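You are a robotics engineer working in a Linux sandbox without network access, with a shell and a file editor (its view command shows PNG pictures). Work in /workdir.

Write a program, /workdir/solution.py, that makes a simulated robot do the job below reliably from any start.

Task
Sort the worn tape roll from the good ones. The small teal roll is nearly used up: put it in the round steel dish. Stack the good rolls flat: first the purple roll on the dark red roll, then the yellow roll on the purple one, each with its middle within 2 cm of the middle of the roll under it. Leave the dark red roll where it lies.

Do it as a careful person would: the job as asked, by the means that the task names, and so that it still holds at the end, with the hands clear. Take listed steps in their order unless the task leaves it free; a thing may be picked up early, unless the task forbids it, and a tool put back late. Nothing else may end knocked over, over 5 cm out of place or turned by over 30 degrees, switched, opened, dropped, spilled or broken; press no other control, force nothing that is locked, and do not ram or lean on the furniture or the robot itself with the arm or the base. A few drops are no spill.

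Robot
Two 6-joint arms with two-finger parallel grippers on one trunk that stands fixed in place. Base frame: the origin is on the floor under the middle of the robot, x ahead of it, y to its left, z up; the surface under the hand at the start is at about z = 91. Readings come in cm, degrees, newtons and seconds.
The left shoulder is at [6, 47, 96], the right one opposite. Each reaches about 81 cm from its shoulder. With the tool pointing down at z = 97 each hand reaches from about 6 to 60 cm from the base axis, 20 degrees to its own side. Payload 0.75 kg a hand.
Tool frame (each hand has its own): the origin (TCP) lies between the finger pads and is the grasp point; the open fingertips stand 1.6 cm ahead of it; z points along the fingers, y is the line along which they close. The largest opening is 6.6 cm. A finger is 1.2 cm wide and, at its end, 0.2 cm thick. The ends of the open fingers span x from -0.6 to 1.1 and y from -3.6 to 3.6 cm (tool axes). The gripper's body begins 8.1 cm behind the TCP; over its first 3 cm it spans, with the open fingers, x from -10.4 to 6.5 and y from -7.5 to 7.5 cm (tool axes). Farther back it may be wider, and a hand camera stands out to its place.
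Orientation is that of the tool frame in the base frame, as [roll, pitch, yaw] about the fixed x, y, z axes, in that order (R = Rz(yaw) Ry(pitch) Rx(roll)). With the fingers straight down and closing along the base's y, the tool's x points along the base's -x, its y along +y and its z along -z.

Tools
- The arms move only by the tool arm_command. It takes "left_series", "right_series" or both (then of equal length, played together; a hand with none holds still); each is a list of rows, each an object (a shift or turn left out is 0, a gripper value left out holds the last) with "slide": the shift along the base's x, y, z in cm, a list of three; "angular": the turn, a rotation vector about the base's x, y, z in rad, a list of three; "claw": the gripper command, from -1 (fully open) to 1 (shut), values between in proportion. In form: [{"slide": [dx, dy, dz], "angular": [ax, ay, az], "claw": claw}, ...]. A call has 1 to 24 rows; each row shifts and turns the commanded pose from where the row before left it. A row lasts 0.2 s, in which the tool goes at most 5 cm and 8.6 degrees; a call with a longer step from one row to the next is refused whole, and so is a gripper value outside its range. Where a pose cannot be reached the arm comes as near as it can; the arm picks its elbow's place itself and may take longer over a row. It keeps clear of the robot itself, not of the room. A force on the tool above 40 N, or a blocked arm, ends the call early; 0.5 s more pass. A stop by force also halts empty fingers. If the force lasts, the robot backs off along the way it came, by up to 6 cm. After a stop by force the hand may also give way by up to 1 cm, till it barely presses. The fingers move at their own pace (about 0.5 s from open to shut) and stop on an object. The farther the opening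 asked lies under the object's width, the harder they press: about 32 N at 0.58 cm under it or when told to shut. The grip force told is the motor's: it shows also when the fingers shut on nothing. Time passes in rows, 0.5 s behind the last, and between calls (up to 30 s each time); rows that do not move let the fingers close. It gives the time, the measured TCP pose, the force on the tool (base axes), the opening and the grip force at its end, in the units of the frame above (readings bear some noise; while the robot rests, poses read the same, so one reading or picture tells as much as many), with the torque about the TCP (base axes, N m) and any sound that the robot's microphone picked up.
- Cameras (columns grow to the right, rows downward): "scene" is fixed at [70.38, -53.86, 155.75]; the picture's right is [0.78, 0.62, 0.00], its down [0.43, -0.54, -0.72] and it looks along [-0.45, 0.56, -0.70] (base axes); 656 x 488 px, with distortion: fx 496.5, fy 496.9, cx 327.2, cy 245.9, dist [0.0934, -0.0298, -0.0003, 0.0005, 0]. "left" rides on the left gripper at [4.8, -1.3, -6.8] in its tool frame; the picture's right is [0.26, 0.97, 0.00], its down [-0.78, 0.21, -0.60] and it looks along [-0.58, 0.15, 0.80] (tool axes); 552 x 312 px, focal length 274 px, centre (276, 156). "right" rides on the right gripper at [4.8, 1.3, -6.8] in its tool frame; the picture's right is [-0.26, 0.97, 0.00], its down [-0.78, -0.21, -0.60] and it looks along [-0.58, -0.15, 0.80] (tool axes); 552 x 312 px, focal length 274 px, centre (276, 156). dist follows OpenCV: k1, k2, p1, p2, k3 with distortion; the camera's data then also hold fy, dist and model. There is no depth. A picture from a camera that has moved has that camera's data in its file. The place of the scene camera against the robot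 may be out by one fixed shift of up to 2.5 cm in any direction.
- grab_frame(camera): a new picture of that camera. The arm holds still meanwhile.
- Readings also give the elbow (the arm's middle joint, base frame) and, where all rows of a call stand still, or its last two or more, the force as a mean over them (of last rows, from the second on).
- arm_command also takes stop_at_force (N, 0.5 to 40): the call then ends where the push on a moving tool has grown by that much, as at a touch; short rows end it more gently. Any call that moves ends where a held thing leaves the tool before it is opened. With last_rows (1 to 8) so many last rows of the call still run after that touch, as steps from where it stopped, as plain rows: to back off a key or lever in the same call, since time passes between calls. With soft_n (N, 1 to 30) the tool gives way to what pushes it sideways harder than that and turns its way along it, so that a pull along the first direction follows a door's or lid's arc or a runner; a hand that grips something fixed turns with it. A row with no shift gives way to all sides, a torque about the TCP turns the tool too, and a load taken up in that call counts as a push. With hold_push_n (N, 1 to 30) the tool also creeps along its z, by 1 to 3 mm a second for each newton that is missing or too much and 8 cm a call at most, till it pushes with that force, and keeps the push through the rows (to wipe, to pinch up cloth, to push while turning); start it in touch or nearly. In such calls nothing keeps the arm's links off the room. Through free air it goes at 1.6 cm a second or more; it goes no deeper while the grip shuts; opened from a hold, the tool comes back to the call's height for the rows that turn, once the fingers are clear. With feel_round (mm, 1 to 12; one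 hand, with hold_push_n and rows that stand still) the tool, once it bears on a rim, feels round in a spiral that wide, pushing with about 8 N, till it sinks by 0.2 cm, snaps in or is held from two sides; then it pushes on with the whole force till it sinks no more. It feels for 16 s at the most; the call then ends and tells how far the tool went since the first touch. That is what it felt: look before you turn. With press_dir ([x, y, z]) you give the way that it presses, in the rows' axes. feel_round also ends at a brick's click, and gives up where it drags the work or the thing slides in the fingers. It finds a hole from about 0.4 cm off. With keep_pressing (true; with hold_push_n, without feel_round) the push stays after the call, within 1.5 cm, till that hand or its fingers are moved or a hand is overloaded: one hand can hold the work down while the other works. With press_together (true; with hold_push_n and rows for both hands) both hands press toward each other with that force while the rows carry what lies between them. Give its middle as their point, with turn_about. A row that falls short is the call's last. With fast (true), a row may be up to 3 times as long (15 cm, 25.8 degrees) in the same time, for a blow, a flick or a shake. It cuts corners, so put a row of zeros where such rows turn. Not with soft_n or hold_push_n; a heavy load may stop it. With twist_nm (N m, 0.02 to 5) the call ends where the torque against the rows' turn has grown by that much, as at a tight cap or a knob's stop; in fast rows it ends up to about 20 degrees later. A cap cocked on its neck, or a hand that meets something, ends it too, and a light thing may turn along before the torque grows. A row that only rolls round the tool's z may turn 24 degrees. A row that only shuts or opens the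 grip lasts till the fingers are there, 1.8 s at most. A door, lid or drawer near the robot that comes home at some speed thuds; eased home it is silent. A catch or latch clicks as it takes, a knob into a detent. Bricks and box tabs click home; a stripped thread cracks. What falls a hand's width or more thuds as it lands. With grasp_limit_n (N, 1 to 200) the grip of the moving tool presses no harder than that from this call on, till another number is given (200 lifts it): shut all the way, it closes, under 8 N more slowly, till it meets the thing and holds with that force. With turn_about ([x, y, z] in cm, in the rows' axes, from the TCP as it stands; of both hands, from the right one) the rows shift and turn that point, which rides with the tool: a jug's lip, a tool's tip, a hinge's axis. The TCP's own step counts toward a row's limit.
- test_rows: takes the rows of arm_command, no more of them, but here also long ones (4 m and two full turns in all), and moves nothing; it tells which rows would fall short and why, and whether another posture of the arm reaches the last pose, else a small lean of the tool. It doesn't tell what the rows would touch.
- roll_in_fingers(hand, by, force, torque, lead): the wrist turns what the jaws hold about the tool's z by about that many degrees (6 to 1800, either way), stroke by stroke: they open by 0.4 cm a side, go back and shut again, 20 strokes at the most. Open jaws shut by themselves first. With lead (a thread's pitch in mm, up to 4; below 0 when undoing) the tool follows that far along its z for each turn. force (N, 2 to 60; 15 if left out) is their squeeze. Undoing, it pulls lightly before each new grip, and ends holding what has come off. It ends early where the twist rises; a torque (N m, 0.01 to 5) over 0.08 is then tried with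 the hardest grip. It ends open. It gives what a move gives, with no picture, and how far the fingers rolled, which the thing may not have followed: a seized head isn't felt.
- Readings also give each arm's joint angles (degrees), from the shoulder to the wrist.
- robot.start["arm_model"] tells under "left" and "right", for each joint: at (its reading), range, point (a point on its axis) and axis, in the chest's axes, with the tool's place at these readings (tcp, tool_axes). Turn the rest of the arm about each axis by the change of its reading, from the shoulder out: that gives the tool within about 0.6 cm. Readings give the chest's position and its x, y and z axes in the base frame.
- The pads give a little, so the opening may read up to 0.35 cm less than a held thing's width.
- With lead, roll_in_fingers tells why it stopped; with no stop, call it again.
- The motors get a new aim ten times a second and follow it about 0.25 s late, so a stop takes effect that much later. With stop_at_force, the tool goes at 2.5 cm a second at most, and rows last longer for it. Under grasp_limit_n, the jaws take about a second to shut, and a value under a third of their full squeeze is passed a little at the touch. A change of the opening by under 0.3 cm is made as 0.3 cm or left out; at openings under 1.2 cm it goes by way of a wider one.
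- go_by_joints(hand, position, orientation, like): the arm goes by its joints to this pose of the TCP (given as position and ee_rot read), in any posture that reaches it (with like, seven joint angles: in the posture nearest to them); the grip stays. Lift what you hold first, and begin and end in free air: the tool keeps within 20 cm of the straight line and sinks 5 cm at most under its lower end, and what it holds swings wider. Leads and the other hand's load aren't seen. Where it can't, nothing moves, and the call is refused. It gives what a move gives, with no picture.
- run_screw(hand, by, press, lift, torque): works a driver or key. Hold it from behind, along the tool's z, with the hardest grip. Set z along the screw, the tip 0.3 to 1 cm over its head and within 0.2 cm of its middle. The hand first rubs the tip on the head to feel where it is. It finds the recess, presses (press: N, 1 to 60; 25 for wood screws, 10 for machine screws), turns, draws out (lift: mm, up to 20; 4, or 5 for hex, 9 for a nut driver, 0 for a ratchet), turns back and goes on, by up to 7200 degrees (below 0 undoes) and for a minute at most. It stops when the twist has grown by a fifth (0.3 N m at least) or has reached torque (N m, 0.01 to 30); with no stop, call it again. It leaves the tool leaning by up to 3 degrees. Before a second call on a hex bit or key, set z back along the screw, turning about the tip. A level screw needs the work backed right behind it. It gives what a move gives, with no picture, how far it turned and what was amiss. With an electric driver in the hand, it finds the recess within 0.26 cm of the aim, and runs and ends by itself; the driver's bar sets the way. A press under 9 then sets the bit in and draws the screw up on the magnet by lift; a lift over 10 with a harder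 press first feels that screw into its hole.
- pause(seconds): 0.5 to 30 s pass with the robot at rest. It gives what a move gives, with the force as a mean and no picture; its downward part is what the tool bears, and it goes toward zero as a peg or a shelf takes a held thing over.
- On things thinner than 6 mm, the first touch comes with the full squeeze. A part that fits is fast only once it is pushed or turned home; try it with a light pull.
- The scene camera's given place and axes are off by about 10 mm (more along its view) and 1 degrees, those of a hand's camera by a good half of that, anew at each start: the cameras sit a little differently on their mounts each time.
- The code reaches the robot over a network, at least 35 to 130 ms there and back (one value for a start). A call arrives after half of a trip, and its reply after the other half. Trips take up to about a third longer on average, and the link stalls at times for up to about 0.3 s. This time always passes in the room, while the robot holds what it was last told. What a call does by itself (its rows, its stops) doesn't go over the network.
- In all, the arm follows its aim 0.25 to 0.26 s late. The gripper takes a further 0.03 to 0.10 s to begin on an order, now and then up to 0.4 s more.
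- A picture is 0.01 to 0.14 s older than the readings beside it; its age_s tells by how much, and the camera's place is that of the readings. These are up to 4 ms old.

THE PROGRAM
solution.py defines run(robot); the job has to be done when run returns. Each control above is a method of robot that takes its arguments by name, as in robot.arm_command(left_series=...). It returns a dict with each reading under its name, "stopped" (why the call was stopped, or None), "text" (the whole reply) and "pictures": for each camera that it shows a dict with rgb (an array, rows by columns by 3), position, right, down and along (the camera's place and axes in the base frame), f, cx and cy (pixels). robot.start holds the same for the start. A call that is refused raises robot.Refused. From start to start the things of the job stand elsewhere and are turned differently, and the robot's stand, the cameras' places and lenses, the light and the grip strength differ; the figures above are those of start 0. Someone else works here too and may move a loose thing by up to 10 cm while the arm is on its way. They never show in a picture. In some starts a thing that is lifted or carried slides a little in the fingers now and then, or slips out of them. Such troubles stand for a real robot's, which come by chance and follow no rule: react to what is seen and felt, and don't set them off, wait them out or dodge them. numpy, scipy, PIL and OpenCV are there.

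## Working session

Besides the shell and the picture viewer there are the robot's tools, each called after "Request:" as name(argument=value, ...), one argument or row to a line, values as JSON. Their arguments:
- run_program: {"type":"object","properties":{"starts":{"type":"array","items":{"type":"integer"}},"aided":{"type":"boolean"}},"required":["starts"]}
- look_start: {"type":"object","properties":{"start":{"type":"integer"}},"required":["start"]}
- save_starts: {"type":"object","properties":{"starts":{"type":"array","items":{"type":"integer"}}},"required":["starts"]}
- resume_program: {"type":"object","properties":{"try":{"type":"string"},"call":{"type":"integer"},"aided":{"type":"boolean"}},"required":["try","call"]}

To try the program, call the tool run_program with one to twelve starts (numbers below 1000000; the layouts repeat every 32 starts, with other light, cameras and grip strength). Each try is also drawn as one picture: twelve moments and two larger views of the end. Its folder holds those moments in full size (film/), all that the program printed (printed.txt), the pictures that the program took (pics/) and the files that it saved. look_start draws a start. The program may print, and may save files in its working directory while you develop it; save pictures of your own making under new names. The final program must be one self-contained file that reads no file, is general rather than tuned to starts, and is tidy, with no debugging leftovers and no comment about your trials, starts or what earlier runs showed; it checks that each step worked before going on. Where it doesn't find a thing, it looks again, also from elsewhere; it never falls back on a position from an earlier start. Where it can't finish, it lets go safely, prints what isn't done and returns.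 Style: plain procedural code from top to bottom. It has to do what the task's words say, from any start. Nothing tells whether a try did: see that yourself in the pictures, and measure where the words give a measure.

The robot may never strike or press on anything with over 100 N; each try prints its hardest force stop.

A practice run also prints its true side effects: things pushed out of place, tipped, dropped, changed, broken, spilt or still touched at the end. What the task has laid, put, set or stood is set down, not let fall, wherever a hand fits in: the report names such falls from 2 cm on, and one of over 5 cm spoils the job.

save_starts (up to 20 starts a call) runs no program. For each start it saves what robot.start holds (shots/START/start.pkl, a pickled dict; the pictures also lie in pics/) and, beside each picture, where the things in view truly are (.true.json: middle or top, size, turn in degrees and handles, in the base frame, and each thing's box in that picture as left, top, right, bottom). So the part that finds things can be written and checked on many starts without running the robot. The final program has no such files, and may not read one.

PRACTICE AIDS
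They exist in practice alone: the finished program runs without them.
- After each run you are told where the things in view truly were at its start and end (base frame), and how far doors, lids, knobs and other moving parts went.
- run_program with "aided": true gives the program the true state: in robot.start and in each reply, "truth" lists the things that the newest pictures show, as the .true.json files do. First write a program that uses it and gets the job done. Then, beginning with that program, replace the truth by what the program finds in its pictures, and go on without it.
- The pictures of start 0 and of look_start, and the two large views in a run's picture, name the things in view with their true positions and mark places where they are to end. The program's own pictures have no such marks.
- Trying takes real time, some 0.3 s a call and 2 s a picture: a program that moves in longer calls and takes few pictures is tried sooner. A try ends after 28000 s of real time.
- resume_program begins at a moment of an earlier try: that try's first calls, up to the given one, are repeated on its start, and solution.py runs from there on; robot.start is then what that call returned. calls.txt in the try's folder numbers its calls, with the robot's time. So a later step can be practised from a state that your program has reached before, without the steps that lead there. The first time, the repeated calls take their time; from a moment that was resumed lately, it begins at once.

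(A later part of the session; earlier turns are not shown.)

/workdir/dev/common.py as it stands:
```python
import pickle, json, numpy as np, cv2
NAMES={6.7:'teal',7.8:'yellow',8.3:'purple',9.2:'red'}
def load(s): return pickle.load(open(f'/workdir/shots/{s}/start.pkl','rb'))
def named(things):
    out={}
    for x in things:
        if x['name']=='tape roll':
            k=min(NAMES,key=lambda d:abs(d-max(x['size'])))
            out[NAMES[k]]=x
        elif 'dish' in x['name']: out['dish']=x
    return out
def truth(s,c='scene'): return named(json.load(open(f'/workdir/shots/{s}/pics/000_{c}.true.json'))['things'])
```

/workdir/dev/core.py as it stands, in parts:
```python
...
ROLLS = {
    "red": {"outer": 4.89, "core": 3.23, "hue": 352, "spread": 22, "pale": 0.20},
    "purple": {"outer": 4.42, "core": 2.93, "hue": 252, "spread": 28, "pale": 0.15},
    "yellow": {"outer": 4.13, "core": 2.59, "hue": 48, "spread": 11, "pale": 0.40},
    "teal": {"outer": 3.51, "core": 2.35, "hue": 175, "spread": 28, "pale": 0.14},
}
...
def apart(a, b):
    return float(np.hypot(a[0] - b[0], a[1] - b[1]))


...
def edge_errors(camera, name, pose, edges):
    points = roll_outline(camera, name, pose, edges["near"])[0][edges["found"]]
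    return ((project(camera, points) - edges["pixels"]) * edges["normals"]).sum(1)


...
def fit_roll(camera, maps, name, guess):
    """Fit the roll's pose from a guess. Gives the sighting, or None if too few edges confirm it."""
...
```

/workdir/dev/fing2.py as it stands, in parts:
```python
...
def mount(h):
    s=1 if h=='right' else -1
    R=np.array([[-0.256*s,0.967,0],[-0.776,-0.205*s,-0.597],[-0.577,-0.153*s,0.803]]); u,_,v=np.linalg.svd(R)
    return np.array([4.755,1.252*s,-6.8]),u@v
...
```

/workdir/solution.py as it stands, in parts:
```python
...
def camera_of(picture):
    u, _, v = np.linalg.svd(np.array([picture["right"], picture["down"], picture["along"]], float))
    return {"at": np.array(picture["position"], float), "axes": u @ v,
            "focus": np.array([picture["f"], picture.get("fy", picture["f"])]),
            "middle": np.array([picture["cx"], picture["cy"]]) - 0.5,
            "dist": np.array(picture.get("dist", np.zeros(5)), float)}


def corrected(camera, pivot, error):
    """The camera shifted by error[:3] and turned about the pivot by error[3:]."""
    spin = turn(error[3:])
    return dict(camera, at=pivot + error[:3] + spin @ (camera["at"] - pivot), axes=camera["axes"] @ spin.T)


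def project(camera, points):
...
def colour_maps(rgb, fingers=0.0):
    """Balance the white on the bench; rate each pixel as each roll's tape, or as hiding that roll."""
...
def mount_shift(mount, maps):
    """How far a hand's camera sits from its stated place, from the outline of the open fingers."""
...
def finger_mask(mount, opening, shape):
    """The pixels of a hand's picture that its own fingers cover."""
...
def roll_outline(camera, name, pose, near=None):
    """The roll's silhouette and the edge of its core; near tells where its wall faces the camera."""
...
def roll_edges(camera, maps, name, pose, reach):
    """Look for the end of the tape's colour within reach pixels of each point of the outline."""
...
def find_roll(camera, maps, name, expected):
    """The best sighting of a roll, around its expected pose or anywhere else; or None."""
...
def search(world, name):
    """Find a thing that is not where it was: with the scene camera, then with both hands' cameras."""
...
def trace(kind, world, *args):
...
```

Request:
run_program(
  starts=[4,5,13,28],
  aided=true,
)

```text
start 4: the program ran to its end; ended at 214 s after 169 calls; force stops 0; side effects: none; picture: runs/007_start4/film.png
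truly, at the start (base frame, cm): tape roll middle [52.7, 6.4, 92.2], turned -133.0 degrees; steel parts dish middle [50.0, 22.9, 93.1], turned -81.0 degrees; tape roll middle [42.5, -11.6, 92.2], turned 58.0 degrees; tape roll middle [55.0, -8.0, 92.2], turned -90.0 degrees; tape roll middle [54.3, -23.0, 92.2], turned -89.0 degrees; 19 mm wrench middle [46.7, -34.6, 91.4], turned -46.0 degrees; 13 mm wrench middle [42.7, -38.9, 91.4], turned -68.0 degrees
truly, at the end (base frame, cm): tape roll middle [50.8, 23.7, 93.6], turned -123.0 degrees; steel parts dish middle [50.0, 22.9, 93.1], turned -81.0 degrees; tape roll middle [55.4, -8.2, 94.6], turned 49.0 degrees; tape roll middle [55.0, -8.0, 92.2], turned -90.0 degrees; tape roll middle [55.4, -8.0, 97.0], turned -61.0 degrees; 13 mm wrench middle [42.7, -38.9, 91.4], turned -68.0 degrees; 19 mm wrench middle [46.7, -34.6, 91.4], turned -46.0 degrees; lamp button middle [50.3, -63.5, 99.9], slid to -0.0 (shut 0.0, open 0.2); work lamp middle [49.3, -60.8, 96.4], turned -66.0 degrees; tool box lid middle [72.7, -38.6, 101.1], turned to -0.0 degrees (shut 0.0, open 105.0); sanding block middle [75.5, -37.0, 103.5], turned -66.0 degrees; tool box middle [72.8, -38.5, 95.6], turned -68.0 degrees
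truly, parts that move: lamp button slides from 0 (shut) to 2 (open) mm: -0 at the start, -0 to -0 on the way, -0 at the end; tool box lid turns from 0 (shut) to 105 (open) degrees: -0 at the start, -0 to -0 on the way, -0 at the end; first drawer slides from 0 (shut) to 420 (open) mm: 0 at the start, 0 to 0 on the way, 0 at the end; drill bit case lid turns from 0 (shut) to 105 (open) degrees: -0 at the start, -0 to -0 on the way, -0 at the end; second drawer slides from 0 (shut) to 420 (open) mm: 0 at the start, 0 to 0 on the way, 0 at the end
picks 4 searches 0 moved 0 stops 0 notes 0

start 5: the program ran to its end; ended at 263 s after 222 calls; force stops 0; side effects: none; picture: runs/007_start5/film.png
truly, at the start (base frame, cm): tape roll middle [35.7, 12.2, 92.2], turned -111.0 degrees; steel parts dish middle [45.9, 27.8, 93.1], turned 169.0 degrees; tape roll middle [38.9, -13.6, 92.2], turned -5.0 degrees; tape roll middle [46.6, 9.6, 92.2], turned 6.0 degrees; tape roll middle [51.0, -17.0, 92.2], turned -90.0 degrees; 19 mm wrench middle [41.7, -29.5, 91.4], turned -46.0 degrees; 13 mm wrench middle [37.7, -33.9, 91.4], turned -68.0 degrees; second drawer middle [51.1, 1.1, 75.7], slid to 0.0 (shut 0.0, open 42.0); drill bit case lid middle [69.5, 1.5, 103.2], turned to -0.0 degrees (shut 0.0, open 105.0); drill bit case middle [69.5, 1.5, 96.9], turned -88.0 degrees; basket middle [69.5, 1.5, 96.2], turned -88.0 degrees
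truly, at the end (base frame, cm): tape roll middle [46.9, 28.4, 93.6], turned -81.0 degrees; steel parts dish middle [46.1, 27.9, 93.1], turned 170.0 degrees; tape roll middle [47.3, 10.7, 94.6], turned 9.0 degrees; tape roll middle [46.6, 9.6, 92.2], turned 6.0 degrees; tape roll middle [46.5, 10.4, 97.0], turned -53.0 degrees; 13 mm wrench middle [37.7, -33.9, 91.4], turned -68.0 degrees; 19 mm wrench middle [41.7, -29.5, 91.4], turned -46.0 degrees; work lamp middle [44.3, -55.8, 96.4], turned -66.0 degrees; tool box lid middle [67.7, -33.5, 101.1], turned to -0.0 degrees (shut 0.0, open 105.0)
truly, parts that move: second drawer slides from 0 (shut) to 420 (open) mm: 0 at the start, 0 to 0 on the way, 0 at the end; drill bit case lid turns from 0 (shut) to 105 (open) degrees: -0 at the start, -0 to -0 on the way, -0 at the end; tool box lid turns from 0 (shut) to 105 (open) degrees: -0 at the start, -0 to -0 on the way, -0 at the end; first drawer slides from 0 (shut) to 420 (open) mm: 0 at the start, 0 to 0 on the way, 0 at the end
picks 7 searches 0 moved 3 stops 0 notes 0

start 13: the program ran to its end; ended at 230 s after 186 calls; force stops 0; side effects: none; picture: runs/007_start13/film.png
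truly, at the start (base frame, cm): tape roll middle [39.8, 10.0, 92.2], turned -99.0 degrees; steel parts dish middle [47.0, 25.7, 93.1], turned -73.0 degrees; tape roll middle [44.1, -4.2, 92.2], turned 77.0 degrees; tape roll middle [55.0, 2.0, 92.2], turned -90.0 degrees; tape roll middle [52.1, -16.8, 92.2], turned -81.0 degrees; 19 mm wrench middle [46.7, -24.6, 91.4], turned -46.0 degrees; 13 mm wrench middle [42.7, -28.9, 91.4], turned -68.0 degrees; second drawer middle [56.1, 6.1, 75.7], slid to 0.0 (shut 0.0, open 42.0); drill bit case lid middle [74.5, 6.5, 103.2], turned to -0.0 degrees (shut 0.0, open 105.0)
truly, at the end (base frame, cm): tape roll middle [47.5, 26.0, 93.6], turned -86.0 degrees; steel parts dish middle [47.0, 25.7, 93.1], turned -73.0 degrees; tape roll middle [55.4, 2.1, 94.6], turned 86.0 degrees; tape roll middle [55.0, 2.0, 92.2], turned -90.0 degrees; tape roll middle [55.4, 1.7, 97.0], turned -60.0 degrees; 13 mm wrench middle [42.7, -28.9, 91.4], turned -68.0 degrees; 19 mm wrench middle [46.7, -24.6, 91.4], turned -46.0 degrees; work lamp middle [49.3, -50.8, 96.4], turned -66.0 degrees; tool box lid middle [72.7, -28.6, 101.1], turned to -0.0 degrees (shut 0.0, open 105.0); tester lead middle [34.4, -65.2, 80.6]; sanding block middle [75.5, -27.0, 103.5], turned -66.0 degrees; tool box middle [72.8, -28.5, 95.6], turned -68.0 degrees
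truly, parts that move: second drawer slides from 0 (shut) to 420 (open) mm: 0 at the start, 0 to 0 on the way, 0 at the end; drill bit case lid turns from 0 (shut) to 105 (open) degrees: -0 at the start, -0 to -0 on the way, -0 at the end; tool box lid turns from 0 (shut) to 105 (open) degrees: -0 at the start, -0 to -0 on the way, -0 at the end; first drawer slides from 0 (shut) to 420 (open) mm: 0 at the start, 0 to 0 on the way, 0 at the end
picks 4 searches 0 moved 0 stops 0 notes 0

start 28: the program ran to its end; ended at 252 s after 194 calls; force stops 0; side effects: none; picture: runs/007_start28/film.png
truly, at the start (base frame, cm): tape roll middle [41.2, 4.8, 92.2], turned 73.0 degrees; steel parts dish middle [54.0, 12.0, 93.1], turned -90.0 degrees; tape roll middle [42.0, -13.3, 92.2], turned -84.0 degrees; tape roll middle [55.0, -8.0, 92.2], turned -90.0 degrees; tape roll middle [54.5, -20.9, 92.2], turned 8.0 degrees; 19 mm wrench middle [46.7, -34.6, 91.4], turned -46.0 degrees; 13 mm wrench middle [42.7, -38.9, 91.4], turned -68.0 degrees; second drawer middle [56.1, -3.9, 75.7], slid to 0.0 (shut 0.0, open 42.0)
truly, at the end (base frame, cm): tape roll middle [54.9, 12.3, 93.6], turned 82.0 degrees; steel parts dish middle [54.0, 12.0, 93.1], turned -90.0 degrees; tape roll middle [55.1, -7.8, 94.6], turned -70.0 degrees; tape roll middle [55.0, -8.0, 92.2], turned -90.0 degrees; tape roll middle [55.2, -7.8, 97.0], turned 25.0 degrees; 13 mm wrench middle [42.7, -38.9, 91.4], turned -68.0 degrees; 19 mm wrench middle [46.7, -34.6, 91.4], turned -46.0 degrees; lamp button middle [50.3, -63.5, 99.9], slid to -0.0 (shut 0.0, open 0.2); work lamp middle [49.3, -60.8, 96.4], turned -66.0 degrees; tool box lid middle [72.7, -38.6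, 101.1], turned to -0.0 degrees (shut 0.0, open 105.0); sanding block middle [75.5, -37.0, 103.5], turned -66.0 degrees; tool box middle [72.8, -38.5, 95.6], turned -68.0 degrees
truly, parts that move: second drawer slides from 0 (shut) to 420 (open) mm: 0 at the start, 0 to 0 on the way, 0 at the end; lamp button slides from 0 (shut) to 2 (open) mm: -0 at the start, -0 to -0 on the way, -0 at the end; tool box lid turns from 0 (shut) to 105 (open) degrees: -0 at the start, -0 to -0 on the way, -0 at the end; first drawer slides from 0 (shut) to 420 (open) mm: 0 at the start, 0 to 0 on the way, 0 at the end; drill bit case lid turns from 0 (shut) to 105 (open) degrees: -0 at the start, -0 to -0 on the way, -0 at the end
The purple roll slipped out of the fingers.
picks 5 searches 0 moved 1 stops 1 notes 0
```

```bash
cd /workdir && ls runs/007_start5; cut -c1-300 runs/007_start5/trace.txt
```

```text
calls.txt
film
film.png
log.pkl
pics
printed.txt
solution.py
trace.txt
0s #0 p0 scene e[-0.0 0.0 2.6 0.3 -0.3 -0.0] teal 134/0 x2 (32.8,13.3,93.4|-2.9,-2,1) d(-2.9,1.1,0.0)  yellow 130/3 x1 (48.2,-16.1,93.4|-0.5,1,1) d(-2.8,0.9,0.0)  purple 126/4 x0 (36.1,-12.7,93.4|-0.4,-0,0) d(-2.8,0.9,0.0)  red 113/1 x0 (43.8,10.6,93.4|-0.0,-0,-0) d(-2.8,1.0,0.0)  dish 0.69 x0 (43.0
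0s #0 mount right [0.4 0.0 0.7] open [6.61, 6.61]
0s #0 p0 right e[-0.3 0.1 0.2 -0.1 0.2 3.9] teal 73/1 x5 (35.9,12.2,93.4|-0.2,1,1) d(0.2,-0.0,0.0)  yellow 139/1 x0 (50.9,-17.2,93.4|-0.1,-0,-1) d(-0.1,-0.2,0.0)  purple 123/5 x0 (38.8,-13.6,93.4|-0.0,-1,-0) d(-0.1,0.0,0.0)
0s #0 mount left [-0.8 0.5 0.8] open [6.61, 6.61]
0s #0 p0 left e[-0.0 -0.1 -0.1 2.0 -1.6 -1.5] teal 110/12 x2 (35.8,12.3,93.4|0.2,-3,4) d(0.1,0.1,0.0)  red 114/6 x1 (46.8,10.0,93.4|0.2,-1,-2) d(0.2,0.4,0.0)
9s #3 p1 left e[-0.1 0.2 -0.2 2.6 -2.0 -2.3] teal 117/11 x2 (35.9,12.1,93.4|0.2,1,2) d(0.2,-0.1,0.0)  red 20/0 x0 (46.8,9.6,93.4|0.2,-0,-1) d(0.2,-0.0,0.0)  dish 0.60 x0 (46.2,27.5,95.2|0.0,0,0) d(0.3,-0.3,0.0)
12s #5 p2 left e[-0.1 0.0 -0.2 2.2 -4.4 -3.1] teal 125/2 x4 (35.9,12.2,93.4|0.0,0,5) d(0.2,0.0,0.0)  red 25/9 x1 (46.8,9.5,93.4|-0.6,-1,4) d(0.2,-0.1,0.0)
12s #5 plan teal dish True {cost=21.00 hand=left skew=20 lean=15} [46.4 27.4 94.8 0.0 0.0] open [6.61, 6.61]
15s #8 p3 left e[0.1 0.1 -0.3 2.4 -3.2 -3.4] teal 87/0 x2 (35.7,12.2,93.4|0.2,-0,-3) d(0.0,0.0,0.0)
      descend 3.7>0.56f7 3.1>0.93f7 2.2>1.00f8 1.2>0.75f7 0.5>0.33f7 0.1>0.31f7
21s #15 p4 left e[0.2 0.1 -0.3 2.5 -2.3 -3.3] teal 69/1 x1 (35.7,12.2,93.4|0.0,-0,-2) d(-0.0,-0.0,0.0)
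21s #15 grip off [0.0 -0.1 0.2] open [6.61, 4.09]
23s #16 pick teal True open [6.61, 1.18]
26s #19 p5 left e[0.2 0.1 -0.3 2.5 -2.3 -3.3] teal* 56/0 x (35.5,12.1,99.4;-0,-2) d(-0.1,-0.0,0.0) T1
34s #23 p6 left e[0.2 0.1 -0.3 2.5 -2.3 -3.3] teal* 44/0 x (46.9,27.9,99.8;-0,0) d(0.1,0.0,0.0) T1
34s #24 p7 right e[-0.5 -0.2 -0.1 0.3 -5.1 2.5] teal* 77/1 x2 (46.9,28.1,99.8;-1,0) d(0.1,0.2,0.0) T1  red 112/5 x9 (46.8,9.8,93.4|0.1,-1,8) d(0.2,0.2,0.0)  dish 0.51 x0 (46.3,27.7,95.2|0.0,0,0) d(0.4,-0.1,0.0)
34s #24 aim [0.0 0.3 0.0 0.0 0.0] open [6.61, 1.18]
      descend 5.0>0.72f4 4.3>0.90f-0 3.4>0.40f5 3.0>0.70f7 2.3>1.01f6 1.3>0.81f7 0.5>0.39f6 0.1>0.10f7 -0.0>0.10f12 -0.1>0.02f18
44s #36 p8 left e[0.2 0.2 -0.3 1.9 -2.6 -2.9] teal* 52/0 x (46.8,28.3,94.7;-0,-3) d(0.1,0.2,-0.1)
44s #36 lowered True [-0.0 0.1 -0.1 -0.4 -3.3] open [6.61, 1.15]
44s #36 let go teal open [6.61, 1.15]
49s #40 p9 left e[0.2 0.2 -0.3 2.0 -2.0 -2.9] teal 56/0 x0 (47.1,28.5,94.8|0.0,-1,-2) d(0.2,0.1,0.0)
53s #43 p10 right e[-0.7 -0.4 -0.2 0.8 -6.0 2.6] teal 74/40 x3 (47.2,28.7,94.8|-0.9,-0,-2) d(0.3,0.3,0.0)  red 114/1 x7 (46.8,9.7,93.4|0.2,-1,6) d(0.2,0.1,0.0)  dish 0.69 x1 (46.4,27.9,95.2|0.0,0,0) d(0.3,-0.0,0.0)
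59s #46 p11 left e[0.2 0.3 -0.4 2.9 -2.3 -3.1] teal 70/41 x1 (47.3,28.6,94.8|-0.0,2,1) d(0.4,0.2,0.0)  purple 20/0 x1 (38.8,-13.5,93.4|0.1,-0,0) d(-0.1,0.1,0.0)  red 58/2 x1 (46.9,9.7,93.4|0.4,1,2) d(0.3,0.1,0.0)  dish 0.51 x0 (46.5,27.9,95.2|0.0,0,0) d(0.4,0.0,0.0)
62s #48 p12 left e[0.1 0.3 -0.5 2.0 -3.7 -3.3] red 112/3 x2 (46.9,9.8,93.4|-0.0,1,3) d(0.3,0.2,0.0)
64s #50 p13 left e[0.1 0.2 -0.5 1.5 -3.4 -3.3] purple 127/0 x0 (38.9,-13.4,93.4|-0.0,1,-1) d(-0.0,0.2,0.0)
64s #50 plan purple red True {cost=44.00 hand=left skew=20 lean=38} [46.9 9.7 95.8 0.0 0.0] open [6.61, 6.55]
68s #53 p14 left e[0.0 0.2 -0.4 1.3 -3.8 -3.3] purple 94/0 x0 (38.9,-13.4,93.4|-0.1,1,1) d(-0.0,0.2,0.0)
      descend 4.4>0.90f5 3.5>1.36f6 2.2>1.28f5 0.9>0.50f6 0.4>-0.01f6 0.4>0.34f5
74s #60 p15 left e[0.0 0.2 -0.5 1.7 -3.8 -3.3] purple 52/0 x0 (38.9,-13.4,93.4|0.0,-1,0) d(-0.0,0.2,0.0)
74s #60 grip off [0.3 0.0 -0.0] open [6.61, 4.34]
75s #61 pick purple True open [6.61, 1.96]
77s #63 p16 left e[0.0 0.2 -0.5 1.7 -3.8 -3.3] purple* 34/3 x (38.6,-13.6,97.0;-2,0) d(0.0,0.3,0.1) T2
85s #68 p17 left e[0.0 0.2 -0.5 1.7 -3.8 -3.3] purple* 36/0 x (46.8,10.0,97.9;-1,-0) d(0.0,0.3,-0.1) T1  red(no) 39/25 x130 (50.0,10.2,87.4;5,6) d(3.4,0.6,-6.0)
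85s #69 p18 right e[-0.7 -0.2 -0.3 0.5 -5.6 2.8] purple* 83/4 x1 (46.9,9.9,98.0;-1,-1) d(0.1,0.2,0.0) T1  red 49/12 x0 (46.9,9.7,93.4|-0.1,1,-1) d(0.3,0.1,0.0)
85s #69 aim [-0.0 -0.0 0.0 0.0 0.0] open [6.61, 1.85]
      descend 2.2>0.00f2 2.2>0.35f6 1.8>1.01f0 0.8>0.41f6 0.4>0.20f7 0.2>0.13f6 0.1>0.07f9 0.0>0.05f11 -0.0>0.04f14
94s #80 p19 left e[0.1 0.1 -0.4 1.8 -3.9 -3.4] purple* 34/1 x (47.0,9.5,95.8;0,-0) d(0.1,0.1,-0.0)
94s #80 lowered True [0.2 -0.2 -0.0 0.2 -0.5] open [6.61, 1.85]
94s #80 let go purple open [6.61, 1.85]
99s #84 p20 left e[0.1 0.1 -0.4 2.1 -3.6 -3.4] purple 95/4 x0 (46.9,9.7,95.8|0.1,-1,-1) d(0.1,0.1,0.0)
104s #87 p21 right e[-0.6 -0.2 -0.4 0.6 -5.4 2.6] purple 136/0 x0 (47.0,9.6,95.8|0.1,-0,-0) d(0.2,0.0,0.0)  teal(no) 27/5 x44 (46.7,21.4,99.8;-1,-9) d(-0.2,-7.0,5.0)  red 30/36 x0 (46.8,9.7,93.4|0.1,-0,-2) d(0.2,0.1,0.0)
108s #90 p22 left e[-0.0 0.1 -0.7 2.5 -3.7 -2.8] purple 142/1 x1 (47.0,9.7,95.8|0.4,1,1) d(0.2,0.1,0.0)  teal 35/9 x2 (47.3,28.6,94.8|-0.1,-2,4) d(0.4,0.2,0.0)  yellow 20/0 x0 (51.1,-17.1,93.4|-0.1,1,-1) d(0.1,-0.1,0.0)
112s #92 p23 right e[-0.7 -0.3 -0.3 0.3 -4.3 2.3] yellow 123/8 x1 (51.2,-17.0,93.4|0.0,-0,-2) d(0.2,-0.0,0.0)
112s #92 plan yellow purple False {cost=21.00 hand=right skew=20 lean=15} [42.0 -2.0 93.4 0.0 0.0] open [6.61, 6.55]
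115s #95 p24 right e[-0.5 -0.3 -0.1 0.5 -3.0 3.1] yellow 78/21 x2 (51.0,-17.1,93.4|-0.3,-1,-2) d(-0.0,-0.1,0.0)
      descend 4.3>1.07f5 3.2>1.42f5 1.8>0.92f4 0.9>0.25f5 0.6>0.15f6 0.5>0.20f6 0.3>0.03f7 0.3>0.30f6
122s #104 p25 right e[-0.4 -0.3 -0.2 -0.3 -0.8 3.0] yellow 59/15 x6 (50.9,-17.1,93.4|0.2,2,-5) d(-0.1,-0.1,0.0)
122s #104 grip off [-0.3 -0.2 0.1] open [4.4, 6.55]
124s #105 TRUTH yellow moved [51.0, -17.0, 92.2] -> [51.4, -16.4, 92.2] tilt 0
124s #105 pick yellow True open [1.2, 6.55]
128s #109 p26 right e[-0.4 -0.3 -0.2 -0.3 -0.8 3.0] yellow* 45/12 x (51.4,-16.5,97.9;-3,-2) d(-0.1,-0.2,-0.2) T1
      descend 4.2>0.49f5 3.7>1.09f6 2.6>0.91f6 1.7>0.97f6 0.7>0.68f6 0.1>0.03f9 0.0>0.17f9 -0.1>0.23f10 -0.4>0.14f12 -0.5>0.01f16 -0.5>0.01f18
143s #125 p27 right e[-0.4 -0.3 -0.2 -0.3 -0.8 3.0] yellow* 45/15 x (42.0,-1.7,93.2;-4,-3) d(-0.1,-0.1,-0.2)
143s #125 lowered True [0.0 0.3 -0.2 -4.1 -3.2] open [1.26, 6.55]
143s #125 let go yellow open [1.26, 6.55]
154s #132 p28 left e[-0.0 0.1 -0.4 2.5 -3.2 -3.3] yellow 52/4 x1 (42.4,-1.4,93.4|-0.3,-1,-1) d(0.1,0.3,0.0)  purple 110/6 x0 (46.9,9.7,95.8|-0.1,1,-0) d(0.1,0.1,0.0)  teal 48/16 x1 (47.2,28.5,94.8|0.4,-2,-0) d(0.3,0.1,0.0)
156s #134 p29 left e[0.1 0.1 -0.4 2.4 -2.5 -3.5] yellow 126/0 x0 (42.3,-1.5,93.4|-0.0,-1,0) d(0.0,0.2,0.0)  purple 57/1 x0 (46.9,9.6,95.8|0.2,-0,-0) d(0.1,-0.0,0.0)  red 22/7 x7 (46.7,9.8,93.4|-0.3,0,-9) d(0.1,0.2,0.0)
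156s #134 plan yellow purple True {cost=21.00 hand=left skew=20 lean=15} [46.9 9.6 98.2 0.0 0.0] open [4.45, 6.55]
160s #137 p30 left e[0.2 0.1 -0.4 1.9 -1.2 -3.5] yellow 63/16 x3 (42.3,-1.6,93.4|0.1,2,-5) d(-0.0,0.1,0.0)
      descend 4.0>0.67f6 3.3>1.40f6 1.9>0.77f6 1.1>0.75f6 0.4>0.25f6 0.1>0.28f6
166s #144 p31 left e[0.2 0.1 -0.4 1.9 -1.2 -3.5] yellow(no) 41/18 x21 (42.1,-1.6,93.4;4,-11) d(-0.2,0.1,0.0)
166s #144 pick yellow False open [4.45, 4.45]
171s #148 p32 left e[0.2 0.0 -0.4 2.2 -2.4 -3.7] yellow 64/5 x1 (42.3,-1.5,93.4|0.2,-2,1) d(-0.0,0.2,0.0)  purple 122/4 x0 (46.8,9.6,95.8|-0.0,1,1) d(0.0,0.0,0.0)  teal 22/19 x0 (47.2,28.5,94.8|-0.3,1,2) d(0.3,0.1,0.0)
174s #150 p33 left e[0.2 -0.0 -0.3 2.5 -1.9 -3.6] yellow 123/8 x1 (42.2,-1.5,93.4|-0.1,-3,0) d(-0.1,0.2,0.0)  purple 55/1 x0 (46.8,9.6,95.8|0.2,-0,0) d(0.0,-0.0,0.0)  red 23/6 x6 (46.7,9.9,93.4|0.1,-0,-10) d(0.1,0.3,0.0)
174s #150 plan yellow purple True {cost=21.00 hand=left skew=20 lean=15} [46.8 9.6 98.2 0.0 0.0] open [4.45, 6.55]
177s #153 p34 left e[0.3 0.1 -0.3 2.5 -0.4 -3.3] yellow 65/10 x3 (42.3,-1.6,93.4|0.2,0,-4) d(-0.0,0.1,0.0)
      descend 3.9>0.52f4 3.4>1.42f7 1.9>1.15f5 0.8>0.74f5
181s #158 p35 left e[0.3 0.1 -0.3 2.5 -0.4 -3.3] yellow(no) 39/15 x19 (42.2,-1.6,93.4;4,-10) d(-0.1,0.1,-0.0)
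181s #158 pick yellow False open [4.45, 4.45]
187s #162 p36 left e[0.2 0.0 -0.4 2.1 -2.0 -3.7] yellow 67/4 x1 (42.3,-1.6,93.4|-0.0,-1,3) d(-0.0,0.1,0.0)  purple 123/3 x1 (46.8,9.6,95.8|0.0,2,2) d(0.0,-0.0,0.0)
190s #164 p37 left e[0.3 0.0 -0.3 2.5 -1.8 -3.4] yellow 125/7 x1 (42.2,-1.5,93.4|-0.2,-2,1) d(-0.1,0.2,0.0)  purple 58/1 x0 (46.8,9.6,95.8|0.1,-0,1) d(0.0,-0.0,0.0)  red 25/5 x9 (46.7,9.9,93.4|0.4,-1,-12) d(0.1,0.3,0.0)
190s #164 plan yellow purple True {cost=21.00 hand=left skew=20 lean=15} [46.8 9.6 98.2 0.0 0.0] open [4.45, 6.55]
193s #167 p38 left e[0.3 0.1 -0.4 2.4 -0.7 -3.2] yellow 60/16 x2 (42.3,-1.6,93.4|0.2,1,-3) d(-0.0,0.1,0.0)
      descend 3.8>0.48f4 3.4>1.42f6 1.9>1.21f6 0.7>0.41f5 0.3>0.29f4
198s #173 p39 left e[0.3 0.1 -0.4 2.4 -0.7 -3.2] yellow(no) 42/18 x20 (42.2,-1.6,93.4;4,-10) d(-0.1,0.1,0.0)
198s #173 pick yellow False open [4.45, 4.45]
204s #177 p40 left e[0.2 0.1 -0.4 2.2 -2.1 -3.6] yellow 64/4 x1 (42.3,-1.5,93.4|0.1,-1,2) d(0.0,0.2,0.0)  purple 122/2 x1 (46.8,9.6,95.8|-0.0,2,2) d(0.0,0.0,0.0)  teal 21/19 x0 (47.2,28.4,94.8|0.2,0,1) d(0.3,0.0,0.0)
206s #179 p41 left e[0.3 0.0 -0.4 2.5 -1.8 -3.5] yellow 125/7 x1 (42.2,-1.5,93.4|-0.1,-2,1) d(-0.1,0.2,0.0)  purple 58/1 x0 (46.8,9.6,95.8|0.2,0,1) d(0.0,-0.0,0.0)  red 25/5 x8 (46.7,9.9,93.4|0.3,-1,-11) d(0.1,0.3,0.0)
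206s #179 plan yellow purple True {cost=21.00 hand=left skew=20 lean=15} [46.8 9.6 98.2 0.0 0.0] open [4.45, 6.55]
210s #182 p42 left e[0.3 0.1 -0.4 2.3 -0.5 -3.2] yellow 57/17 x3 (42.3,-1.6,93.4|0.1,1,-4) d(-0.0,0.1,0.0)
      descend 3.9>1.03f-2 2.8>1.35f6 1.5>1.81f4
213s #186 p43 left e[0.3 0.1 -0.0 1.5 0.9 -3.3] yellow 35/14 x9 (42.3,-1.6,93.4|-0.2,2,-8) d(-0.0,0.1,0.0)
213s #186 grip off [0.1 -0.1 0.0] open [4.45, 4.45]
215s #187 pick yellow True open [4.45, 1.46]
218s #190 p44 left e[0.3 0.1 -0.0 1.5 0.9 -3.3] yellow* 29/6 x (41.9,-1.5,100.5;7,-8) d(-0.1,0.1,0.3) T1
220s #191 TRUTH purple moved [46.8, 9.6, 94.6] -> [47.3, 10.7, 94.6] tilt 0
226s #196 p45 left e[0.3 0.1 -0.0 1.5 0.9 -3.3] yellow* 30/5 x (46.7,9.7,100.2;-0,-0) d(0.2,0.2,0.4) T10  purple(no) 24/19 x140 (47.8,10.1,96.4;42,11) d(0.5,-0.6,0.6)
226s #197 p46 right e[-0.4 -0.7 -0.3 1.0 -3.6 2.0] yellow* 83/10 x11 (46.6,9.6,99.8;-3,2) d(0.1,0.1,-0.0) T10  purple 28/30 x9 (46.9,10.0,95.8|0.2,0,-0) d(-0.4,-0.7,0.0)  red 32/14 x5 (46.6,9.9,93.4|0.1,0,-1) d(0.0,0.3,0.0)
226s #197 aim [0.1 0.4 0.0 0.0 0.0] open [6.55, 1.43]
      descend 1.7>0.68f2 1.1>0.29f1 0.8>0.04f1 0.7>0.01f0 0.7>0.06f3 0.7>0.11f6
234s #205 p47 left e[0.3 0.0 -0.2 -1.3 3.0 -3.2] yellow* 30/4 x (46.5,10.1,98.8;0,0) d(0.1,0.1,-0.0) T7
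234s #205 lowered True [-0.4 0.1 0.6 0.2 0.1] open [6.55, 1.43]
234s #205 let go yellow open [6.55, 1.43]
235s #206 TRUTH yellow moved [46.4, 10.0, 97.6] -> [46.5, 10.4, 97.0] tilt 0
237s #208 p48 left e[0.3 0.0 -0.3 -0.4 2.8 -3.2] yellow 75/8 x1 (46.2,10.2,98.2|0.1,-3,1) d(-0.3,-0.2,0.0)
240s #210 p49 right e[-0.4 -0.6 -0.3 0.8 -3.8 2.2] yellow 134/3 x0 (46.4,10.2,98.2|0.2,1,1) d(-0.1,-0.2,0.0)  purple(no) 24/26 x15 (47.4,10.9,94.5;24,0) d(0.1,0.2,-1.3)  teal 79/42 x2 (47.2,28.6,94.8|-0.3,-1,0) d(0.3,0.2,0.0)  red 40/27 x2 (46.6,9.8,93.4|-0.1,2,-3) d(-0.0,0.2,0.0)
245s #213 p50 left e[0.3 0.2 -0.3 2.1 -2.2 -3.0] yellow 142/2 x5 (46.5,10.3,98.2|0.2,-2,6) d(-0.0,-0.1,0.0)  teal 72/20 x4 (47.2,28.5,94.8|-0.5,-0,6) d(0.3,0.1,0.0)
249s #215 p51 right e[-0.3 -0.6 -0.2 1.1 -4.2 2.0] yellow 126/1 x0 (46.5,10.3,98.2|-0.2,-0,1) d(-0.0,-0.1,0.0)  teal 76/48 x2 (47.2,28.5,94.8|-0.6,-1,-1) d(0.3,0.1,0.0)  red 42/25 x1 (46.6,9.6,93.4|-0.0,1,-1) d(-0.0,0.0,0.0)  dish 0.66 x0 (46.4,28.0,95.2|0.0,0,0) d(0.3,0.1,0.0)
253s #217 p52 left e[0.1 0.4 -0.2 2.8 -2.2 -3.7] yellow 21/0 x0 (46.4,10.2,98.2|0.2,-1,1) d(-0.1,-0.2,0.0)  purple 25/0 x3 (47.1,10.1,95.8|0.1,-0,1) d(-0.2,-0.6,0.0)  teal 67/40 x2 (47.3,28.5,94.8|-0.5,1,-1) d(0.4,0.1,0.0)  red 24/2 x1 (46.5,9.6,93.4|0.1,-1,-1) d(-0.1,-0.0,0.0)  dish 0.57 x0 (46.4,2
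257s #219 p53 right e[-0.4 -0.6 -0.2 0.2 -3.8 2.3] yellow 132/1 x0 (46.5,10.2,98.2|0.5,1,-0) d(-0.0,-0.2,0.0)  teal 40/18 x1 (47.3,28.5,94.8|-1.0,-5,3) d(0.4,0.1,0.0)  red 40/24 x1 (46.6,9.5,93.4|-0.2,1,-3) d(-0.0,-0.1,0.0)
260s #221 p54 left e[0.1 0.2 -0.4 2.6 -3.1 -3.5] yellow 142/1 x1 (46.5,10.3,98.2|0.3,1,1) d(-0.0,-0.1,0.0)  teal 52/14 x3 (47.3,28.5,94.8|-0.4,-4,4) d(0.4,0.1,0.0)
263s #222 cpu 29.7
```

```bash
cd /workdir/dev && cat > lg.py <<'EOF'
import sys, json, glob, cv2, re, pickle, numpy as np
sys.path.insert(0,'/workdir')
import solution as S
from common import named
class Run:
    def __init__(s,run):
        s.dir=glob.glob(f'/workdir/runs/{run}')[0]
        s.start,s.log=pickle.load(open(s.dir+'/log.pkl','rb'))
        s.files=[f for f in sorted(glob.glob(s.dir+'/pics/*.png')) if not f.split('/')[-1].startswith('000_')]
        s.lines={int(m.group(1)):l for l in open(s.dir+'/trace.txt') for m in [re.match(r'\S+ \S+ p(\d+) ',l)] if m}
        s.pics=[None]; last=s.start; truth=named(s.start.get('truth',[]))
        for n,kw,rep in s.log:
            if n!='grab_frame': last=rep
            truth=dict(truth,**named(rep.get('truth',[])))
            if n=='grab_frame': s.pics.append((kw['camera'],rep['pictures'][kw['camera']],last,truth))
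        s.mount={}
        for h in ('left','right'):
            p=dict(s.start['pictures'][h],rgb=cv2.imread(f'{s.dir}/pics/000_{h}.png')[:,:,::-1].copy())
            pos=np.array(s.start[h+'_position']); ax=S.Rotation.from_euler('xyz',s.start[h+'_ee_rot'],degrees=True).as_matrix()
            m=S.camera_of(p); m['at'],m['axes']=(m['at']-pos)@ax,m['axes']@ax
            l=[l for l in open(s.dir+'/trace.txt') if f'mount {h}' in l][0]
            m['shift']=S.mount_shift(m,S.colour_maps(p['rgb'])); s.mount[h]=m
    def get(s,i):
        src,p,last,truth=s.pics[i]
        rgb=cv2.imread(s.files[i-1])[:,:,::-1].copy()
        e=np.array(re.search(r'e\[(.*?)\]',s.lines[i]).group(1).split(),float)
        st=S.camera_of(p)
        if src=='scene':
            pivot=st['at']+st['axes'][2]*(91-st['at'][2])/st['axes'][2,2]; maps=S.colour_maps(rgb)
        else:
            m=s.mount[src]; ax=st['axes'].T@m['axes']; pivot=st['at']-ax@m['at']; st['at']=st['at']+ax@m['shift']
            maps=S.colour_maps(rgb,S.finger_mask(m,last[src+'_opening'],rgb.shape[:2]))
        return src,rgb,S.corrected(st,pivot,e),maps,truth
if __name__=='__main__':
    rows=[]; R={}
    for a in sys.argv[1:]:
        run,i,name=a.split(':'); r=R.setdefault(run,None) or Run(run); R[run]=r
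        src,rgb,cam,m,truth=r.get(int(i))
        if name in truth: g=np.r_[np.add(truth[name]['centre'],[0,0,1.2]),0,0]
        else:
            q=re.search(name+r'\S* \S+ \S+ \(([-\d.]+),([-\d.]+),([-\d.]+)',r.lines[int(i)]); g=np.r_[[float(v) for v in q.groups()],0,0] if q else None
        fit=S.find_roll(cam,m,name,g)
        im=(np.clip(m['image'],0,1)**0.7*255).astype(np.uint8)[:,:,::-1].copy()
        t=np.dstack([m['hidden'][name]*120,m['tape'][name]*255,m['tape'][name]*255]).astype(np.uint8)
        pose=fit['pose'] if fit else g
        im2=im.copy()
        if pose is not None:
            ed=S.roll_edges(cam,m,name,pose,4)
            for q in S.project(cam,S.roll_outline(cam,name,pose)[0]): cv2.circle(im2,tuple(np.clip(q,-999,999).round().astype(int).tolist()),1,(255,0,0),-1)
            for q in ed['pixels']: cv2.circle(im2,tuple(q.round().astype(int).tolist()),1,(0,0,255),-1)
        print(a,src,fit and (fit['dbg'],np.round(fit['pose'],1)),g)
        row=np.hstack([im,t,im2])
        if row.shape[1]!=1656: row=cv2.resize(row,(1656,int(row.shape[0]*1656/row.shape[1])),interpolation=cv2.INTER_AREA)
        rows.append(row)
    cv2.imwrite('/workdir/dev/m.png',np.vstack(rows))
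EOF
python3 lg.py 007_start5:31:yellow 007_start5:44:yellow 007_start5:25:yellow 007_start5:50:purple
```

```text
007_start5:31:yellow left ('40/19', array([ 42.1,  -1.6,  93.4,   4.3, -10.5])) [42.3 -1.7 93.4  0.   0. ]
007_start5:44:yellow left ('29/6', array([ 41.9,  -1.5, 100.6,   6.9,  -7.6])) [ 42.   -1.6 100.2   0.    0. ]
007_start5:25:yellow right ('59/15', array([ 50.8, -17.1,  93.4,   1.2,  -2.4])) [ 51.  -17.   93.4   0.    0. ]
007_start5:50:purple left None [47.3 10.7 95.8  0.   0. ]
```

View /workdir/dev/m.png

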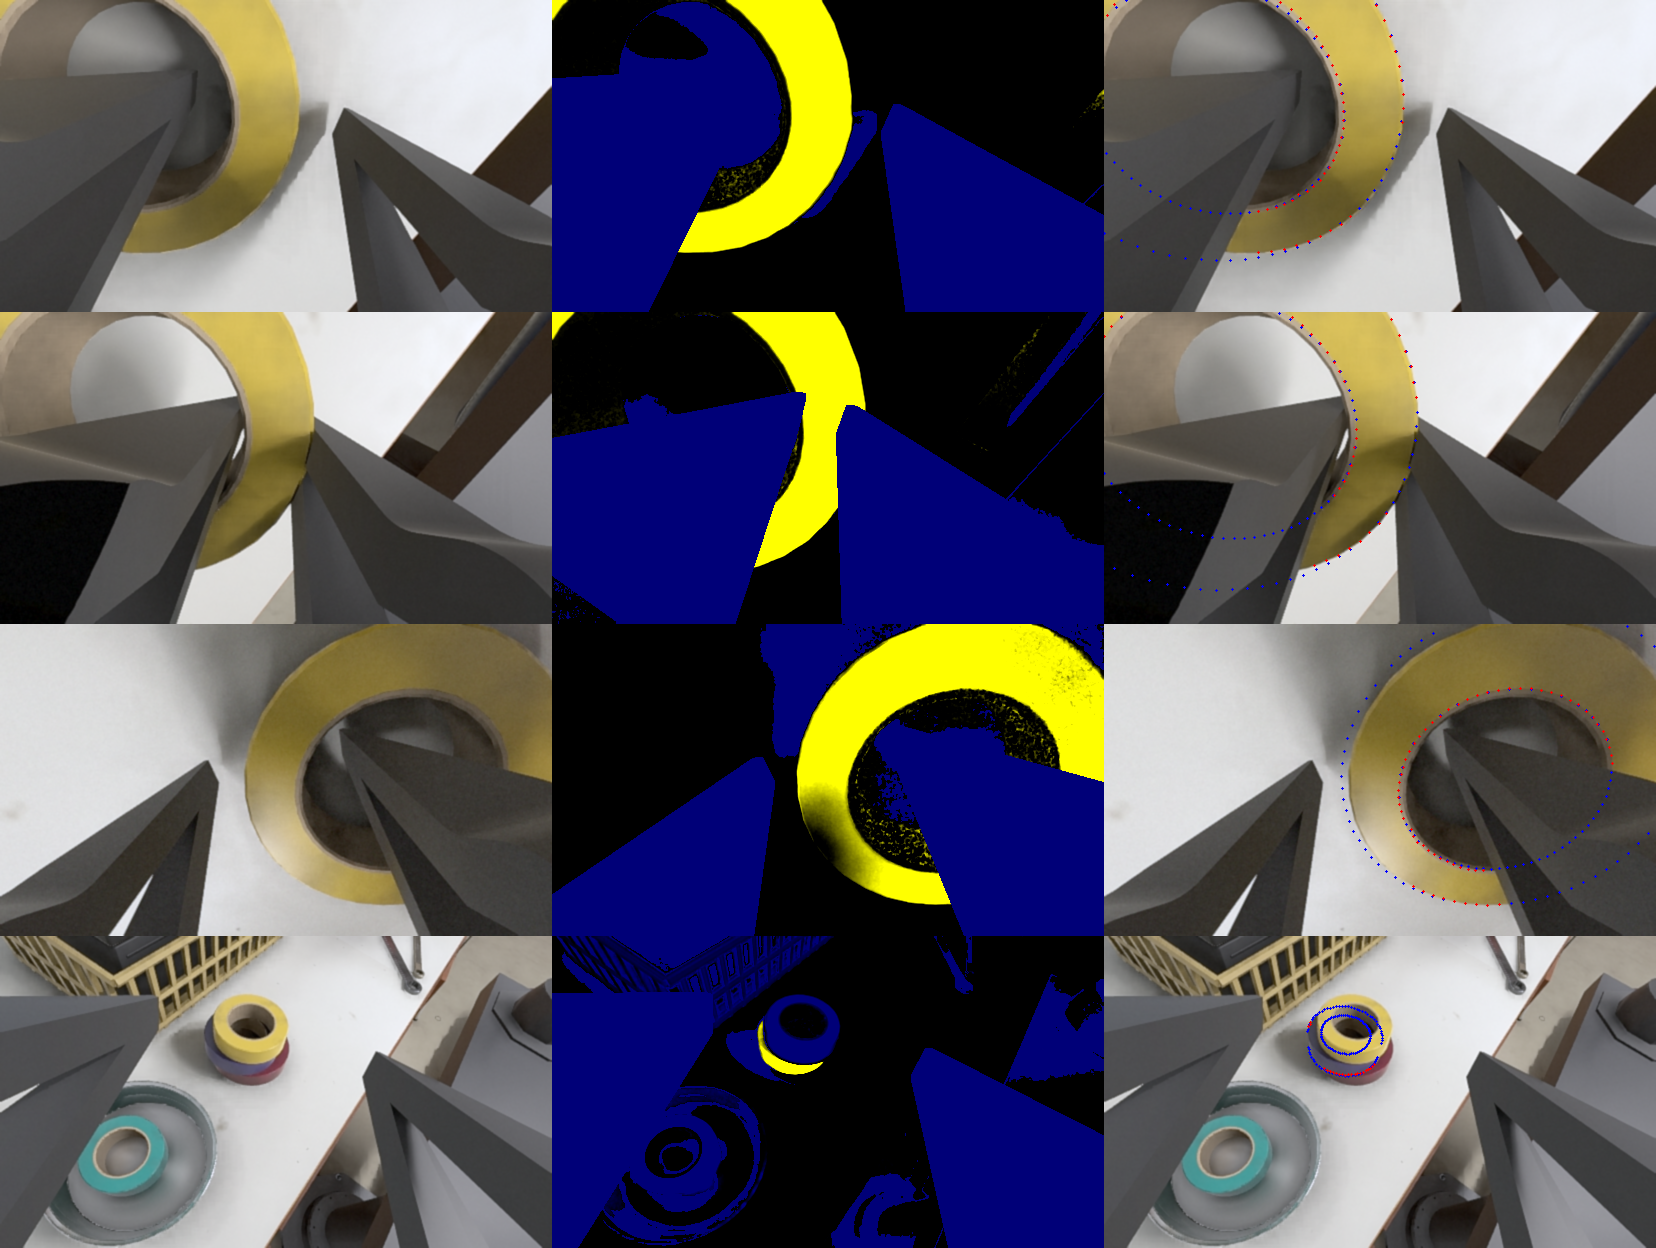

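```bash
cd /workdir/dev && cat > radii.py <<'EOF'
from lg import *
import collections
from scipy.optimize import least_squares
res=collections.defaultdict(list)
for run in ('007_start4','007_start5','007_start13','007_start28'):
    r=Run(run)
    for i in range(1,len(r.pics)):
        line=r.lines[i]
        src,rgb,cam,m,truth=r.get(i)
        if src=='scene': continue
        for name in S.ROLLS:
            q=re.search(name+r'\*? (\d+)/(\d+)',line)
            if not q or int(q.group(1))<40 or name not in truth: continue
            t=truth[name]
            if name=='teal' and t['centre'][2]>93: continue
            if any(o!=name and o!='dish' and truth[o]['centre'][2]>t['centre'][2]+1 and S.apart(truth[o]['centre'],t['centre'])<8 for o in truth): continue
            g=np.r_[np.add(t['centre'],[0,0,1.2]),0,0]
            R0=dict(S.ROLLS[name]); fit=S.fit_roll(cam,m,name,g)
            if not fit: continue
            x=np.r_[fit['pose'],R0['outer']]
            rng=np.linalg.norm(g[:3]-cam['at'])
            for reach in (10,5,3):
                S.ROLLS[name]['outer']=x[5]; ed=S.roll_edges(cam,m,name,x[:5],reach)
                def f(x):
                    S.ROLLS[name]['outer']=x[5]
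                    return np.r_[S.edge_errors(cam,name,x[:5],ed),x[3:5]/4]
                o=least_squares(f,x,loss='soft_l1'); x=o.x
            S.ROLLS[name].update(R0)
            res[name].append((rng,x[5],x[2]-g[2],x[3],x[4],np.median(np.abs(o.fun)),run[9:],i,src))
for name,v in res.items():
    print(name,S.ROLLS[name])
    a=np.array([w[:6] for w in v])
    for lo,hi in ((0,11),(11,16),(16,26),(26,60)):
        k=(a[:,0]>lo)&(a[:,0]<=hi)
        if k.any(): print('  range',lo,hi,k.sum(),'outer %.3f+-%.3f dz %.2f+-%.2f tilt %.1f,%.1f +-%.1f,%.1f res %.2f'%(a[k,1].mean(),a[k,1].std(),a[k,2].mean(),a[k,2].std(),a[k,3].mean(),a[k,4].mean(),a[k,3].std(),a[k,4].std(),a[k,5].mean()))
    if name=='yellow':
        for w in v:
            if w[0]<16: print('     ',np.round(w[:6],2),w[6:])
EOF
python3 radii.py
```

```text
purple {'outer': 4.42, 'core': 2.93, 'hue': 252, 'spread': 28, 'pale': 0.15}
  range 0 11 15 outer 4.423+-0.018 dz -0.03+-0.04 tilt -0.1,-0.5 +-0.8,0.6 res 0.21
  range 11 16 8 outer 4.424+-0.018 dz 0.02+-0.02 tilt 0.2,-0.1 +-1.0,0.4 res 0.17
  range 16 26 23 outer 4.451+-0.041 dz -0.05+-0.44 tilt 0.0,0.1 +-1.4,1.1 res 0.17
  range 26 60 19 outer 4.463+-0.080 dz -0.08+-0.54 tilt 0.3,0.2 +-0.8,0.9 res 0.25
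teal {'outer': 3.51, 'core': 2.35, 'hue': 175, 'spread': 28, 'pale': 0.14}
  range 0 11 5 outer 3.504+-0.008 dz 0.02+-0.02 tilt -0.5,-0.9 +-0.3,0.6 res 0.22
  range 11 16 3 outer 3.500+-0.006 dz 0.04+-0.05 tilt -0.8,-1.1 +-0.1,0.6 res 0.15
  range 16 26 4 outer 3.570+-0.024 dz -0.14+-0.09 tilt -1.0,1.3 +-0.6,0.4 res 0.28
  range 26 60 4 outer 3.726+-0.025 dz -1.47+-0.17 tilt -0.9,1.3 +-0.8,0.9 res 0.17
red {'outer': 4.89, 'core': 3.23, 'hue': 352, 'spread': 22, 'pale': 0.2}
  range 16 26 8 outer 4.979+-0.030 dz -0.13+-0.15 tilt -0.4,0.1 +-0.7,2.6 res 0.29
  range 26 60 3 outer 5.165+-0.107 dz -1.37+-0.60 tilt -1.3,0.3 +-0.3,0.1 res 0.22
yellow {'outer': 4.13, 'core': 2.59, 'hue': 48, 'spread': 11, 'pale': 0.4}
  range 0 11 25 outer 3.939+-0.031 dz 0.20+-0.13 tilt 1.0,-0.0 +-4.9,2.3 res 0.31
  range 11 16 10 outer 3.995+-0.025 dz 0.28+-0.11 tilt -0.0,2.6 +-3.3,2.2 res 0.32
  range 16 26 22 outer 4.095+-0.055 dz -0.19+-0.67 tilt -2.0,1.4 +-3.2,3.2 res 0.30
  range 26 60 35 outer 4.144+-0.039 dz 0.03+-0.34 tilt -0.0,-0.4 +-1.9,2.2 res 0.16
      [11.75  3.99  0.36  1.88  1.02  0.31] ('4', 25, 'right')
      [7.71 3.91 0.13 1.53 1.59 0.42] ('4', 26, 'right')
      [ 8.27  3.89  0.26 12.04 -5.55  0.46] ('4', 27, 'right')
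      [ 8.41  3.9   0.43  2.45 -4.86  0.34] ('4', 28, 'right')
      [8.24 3.89 0.34 3.19 0.39 0.24] ('4', 30, 'right')
      [12.47  3.98  0.42  1.33  4.86  0.22] ('4', 31, 'right')
      [11.82  3.98  0.38  1.59  1.67  0.26] ('4', 36, 'right')
      [ 7.53  3.95  0.21  4.03 -0.29  0.22] ('4', 37, 'right')
      [ 7.57  3.91  0.26 10.06 -1.41  0.34] ('4', 38, 'right')
      [7.62 3.91 0.34 7.   1.71 0.31] ('4', 39, 'right')
      [7.42 3.97 0.14 2.62 0.31 0.21] ('4', 41, 'right')
      [12.17  3.99  0.25  4.57  4.69  0.54] ('4', 42, 'right')
      [11.67  4.    0.22  1.62 -1.37  0.34] ('5', 24, 'right')
      [ 7.67  3.96  0.   -0.17 -1.09  0.29] ('5', 25, 'right')
      [ 7.32  3.92  0.05  1.07 -0.4   0.27] ('5', 26, 'right')
      [ 7.09  3.97 -0.1  -1.27 -0.9   0.23] ('5', 27, 'right')
      [10.86  3.96  0.32 -2.28  2.2   0.55] ('5', 30, 'left')
      [10.8   4.    0.28 -1.69  1.83  0.35] ('5', 34, 'left')
      [10.76  3.99  0.27 -2.    1.95  0.41] ('5', 38, 'left')
      [10.72  3.97  0.28 -2.79  2.45  0.59] ('5', 42, 'left')
      [12.24  4.04  0.15 -4.68  5.06  0.21] ('5', 48, 'left')
      [11.62  4.    0.31  1.88  0.    0.29] ('13', 25, 'right')
      [ 7.61  3.91  0.11 -0.09 -1.5   0.29] ('13', 26, 'right')
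      [12.18  3.95  0.4  -4.92  2.25  0.31] ('13', 31, 'left')
      [ 8.35  3.95  0.17 -3.47  2.88  0.31] ('13', 32, 'left')
      [ 8.33  3.94  0.19 -5.23  1.97  0.18] ('13', 33, 'left')
      [ 8.24  3.95  0.03 -7.17 -5.31  0.25] ('13', 34, 'left')
      [ 8.05  3.95 -0.04 -9.36  0.36  0.32] ('13', 36, 'left')
      [13.28  4.03  0.08 -5.15  3.24  0.29] ('13', 37, 'left')
      [10.85  3.98  0.38  1.62  0.33  0.39] ('28', 41, 'right')
      [6.92 3.91 0.2  1.86 0.37 0.26] ('28', 42, 'right')
      [ 6.84  3.93  0.22  1.16 -0.6   0.26] ('28', 43, 'right')
      [6.94 3.93 0.24 6.38 2.32 0.21] ('28', 44, 'right')
      [6.84 3.93 0.17 6.17 0.67 0.17] ('28', 46, 'right')
      [12.01  3.99  0.2   1.86  4.72  0.4 ] ('28', 47, 'right')
```

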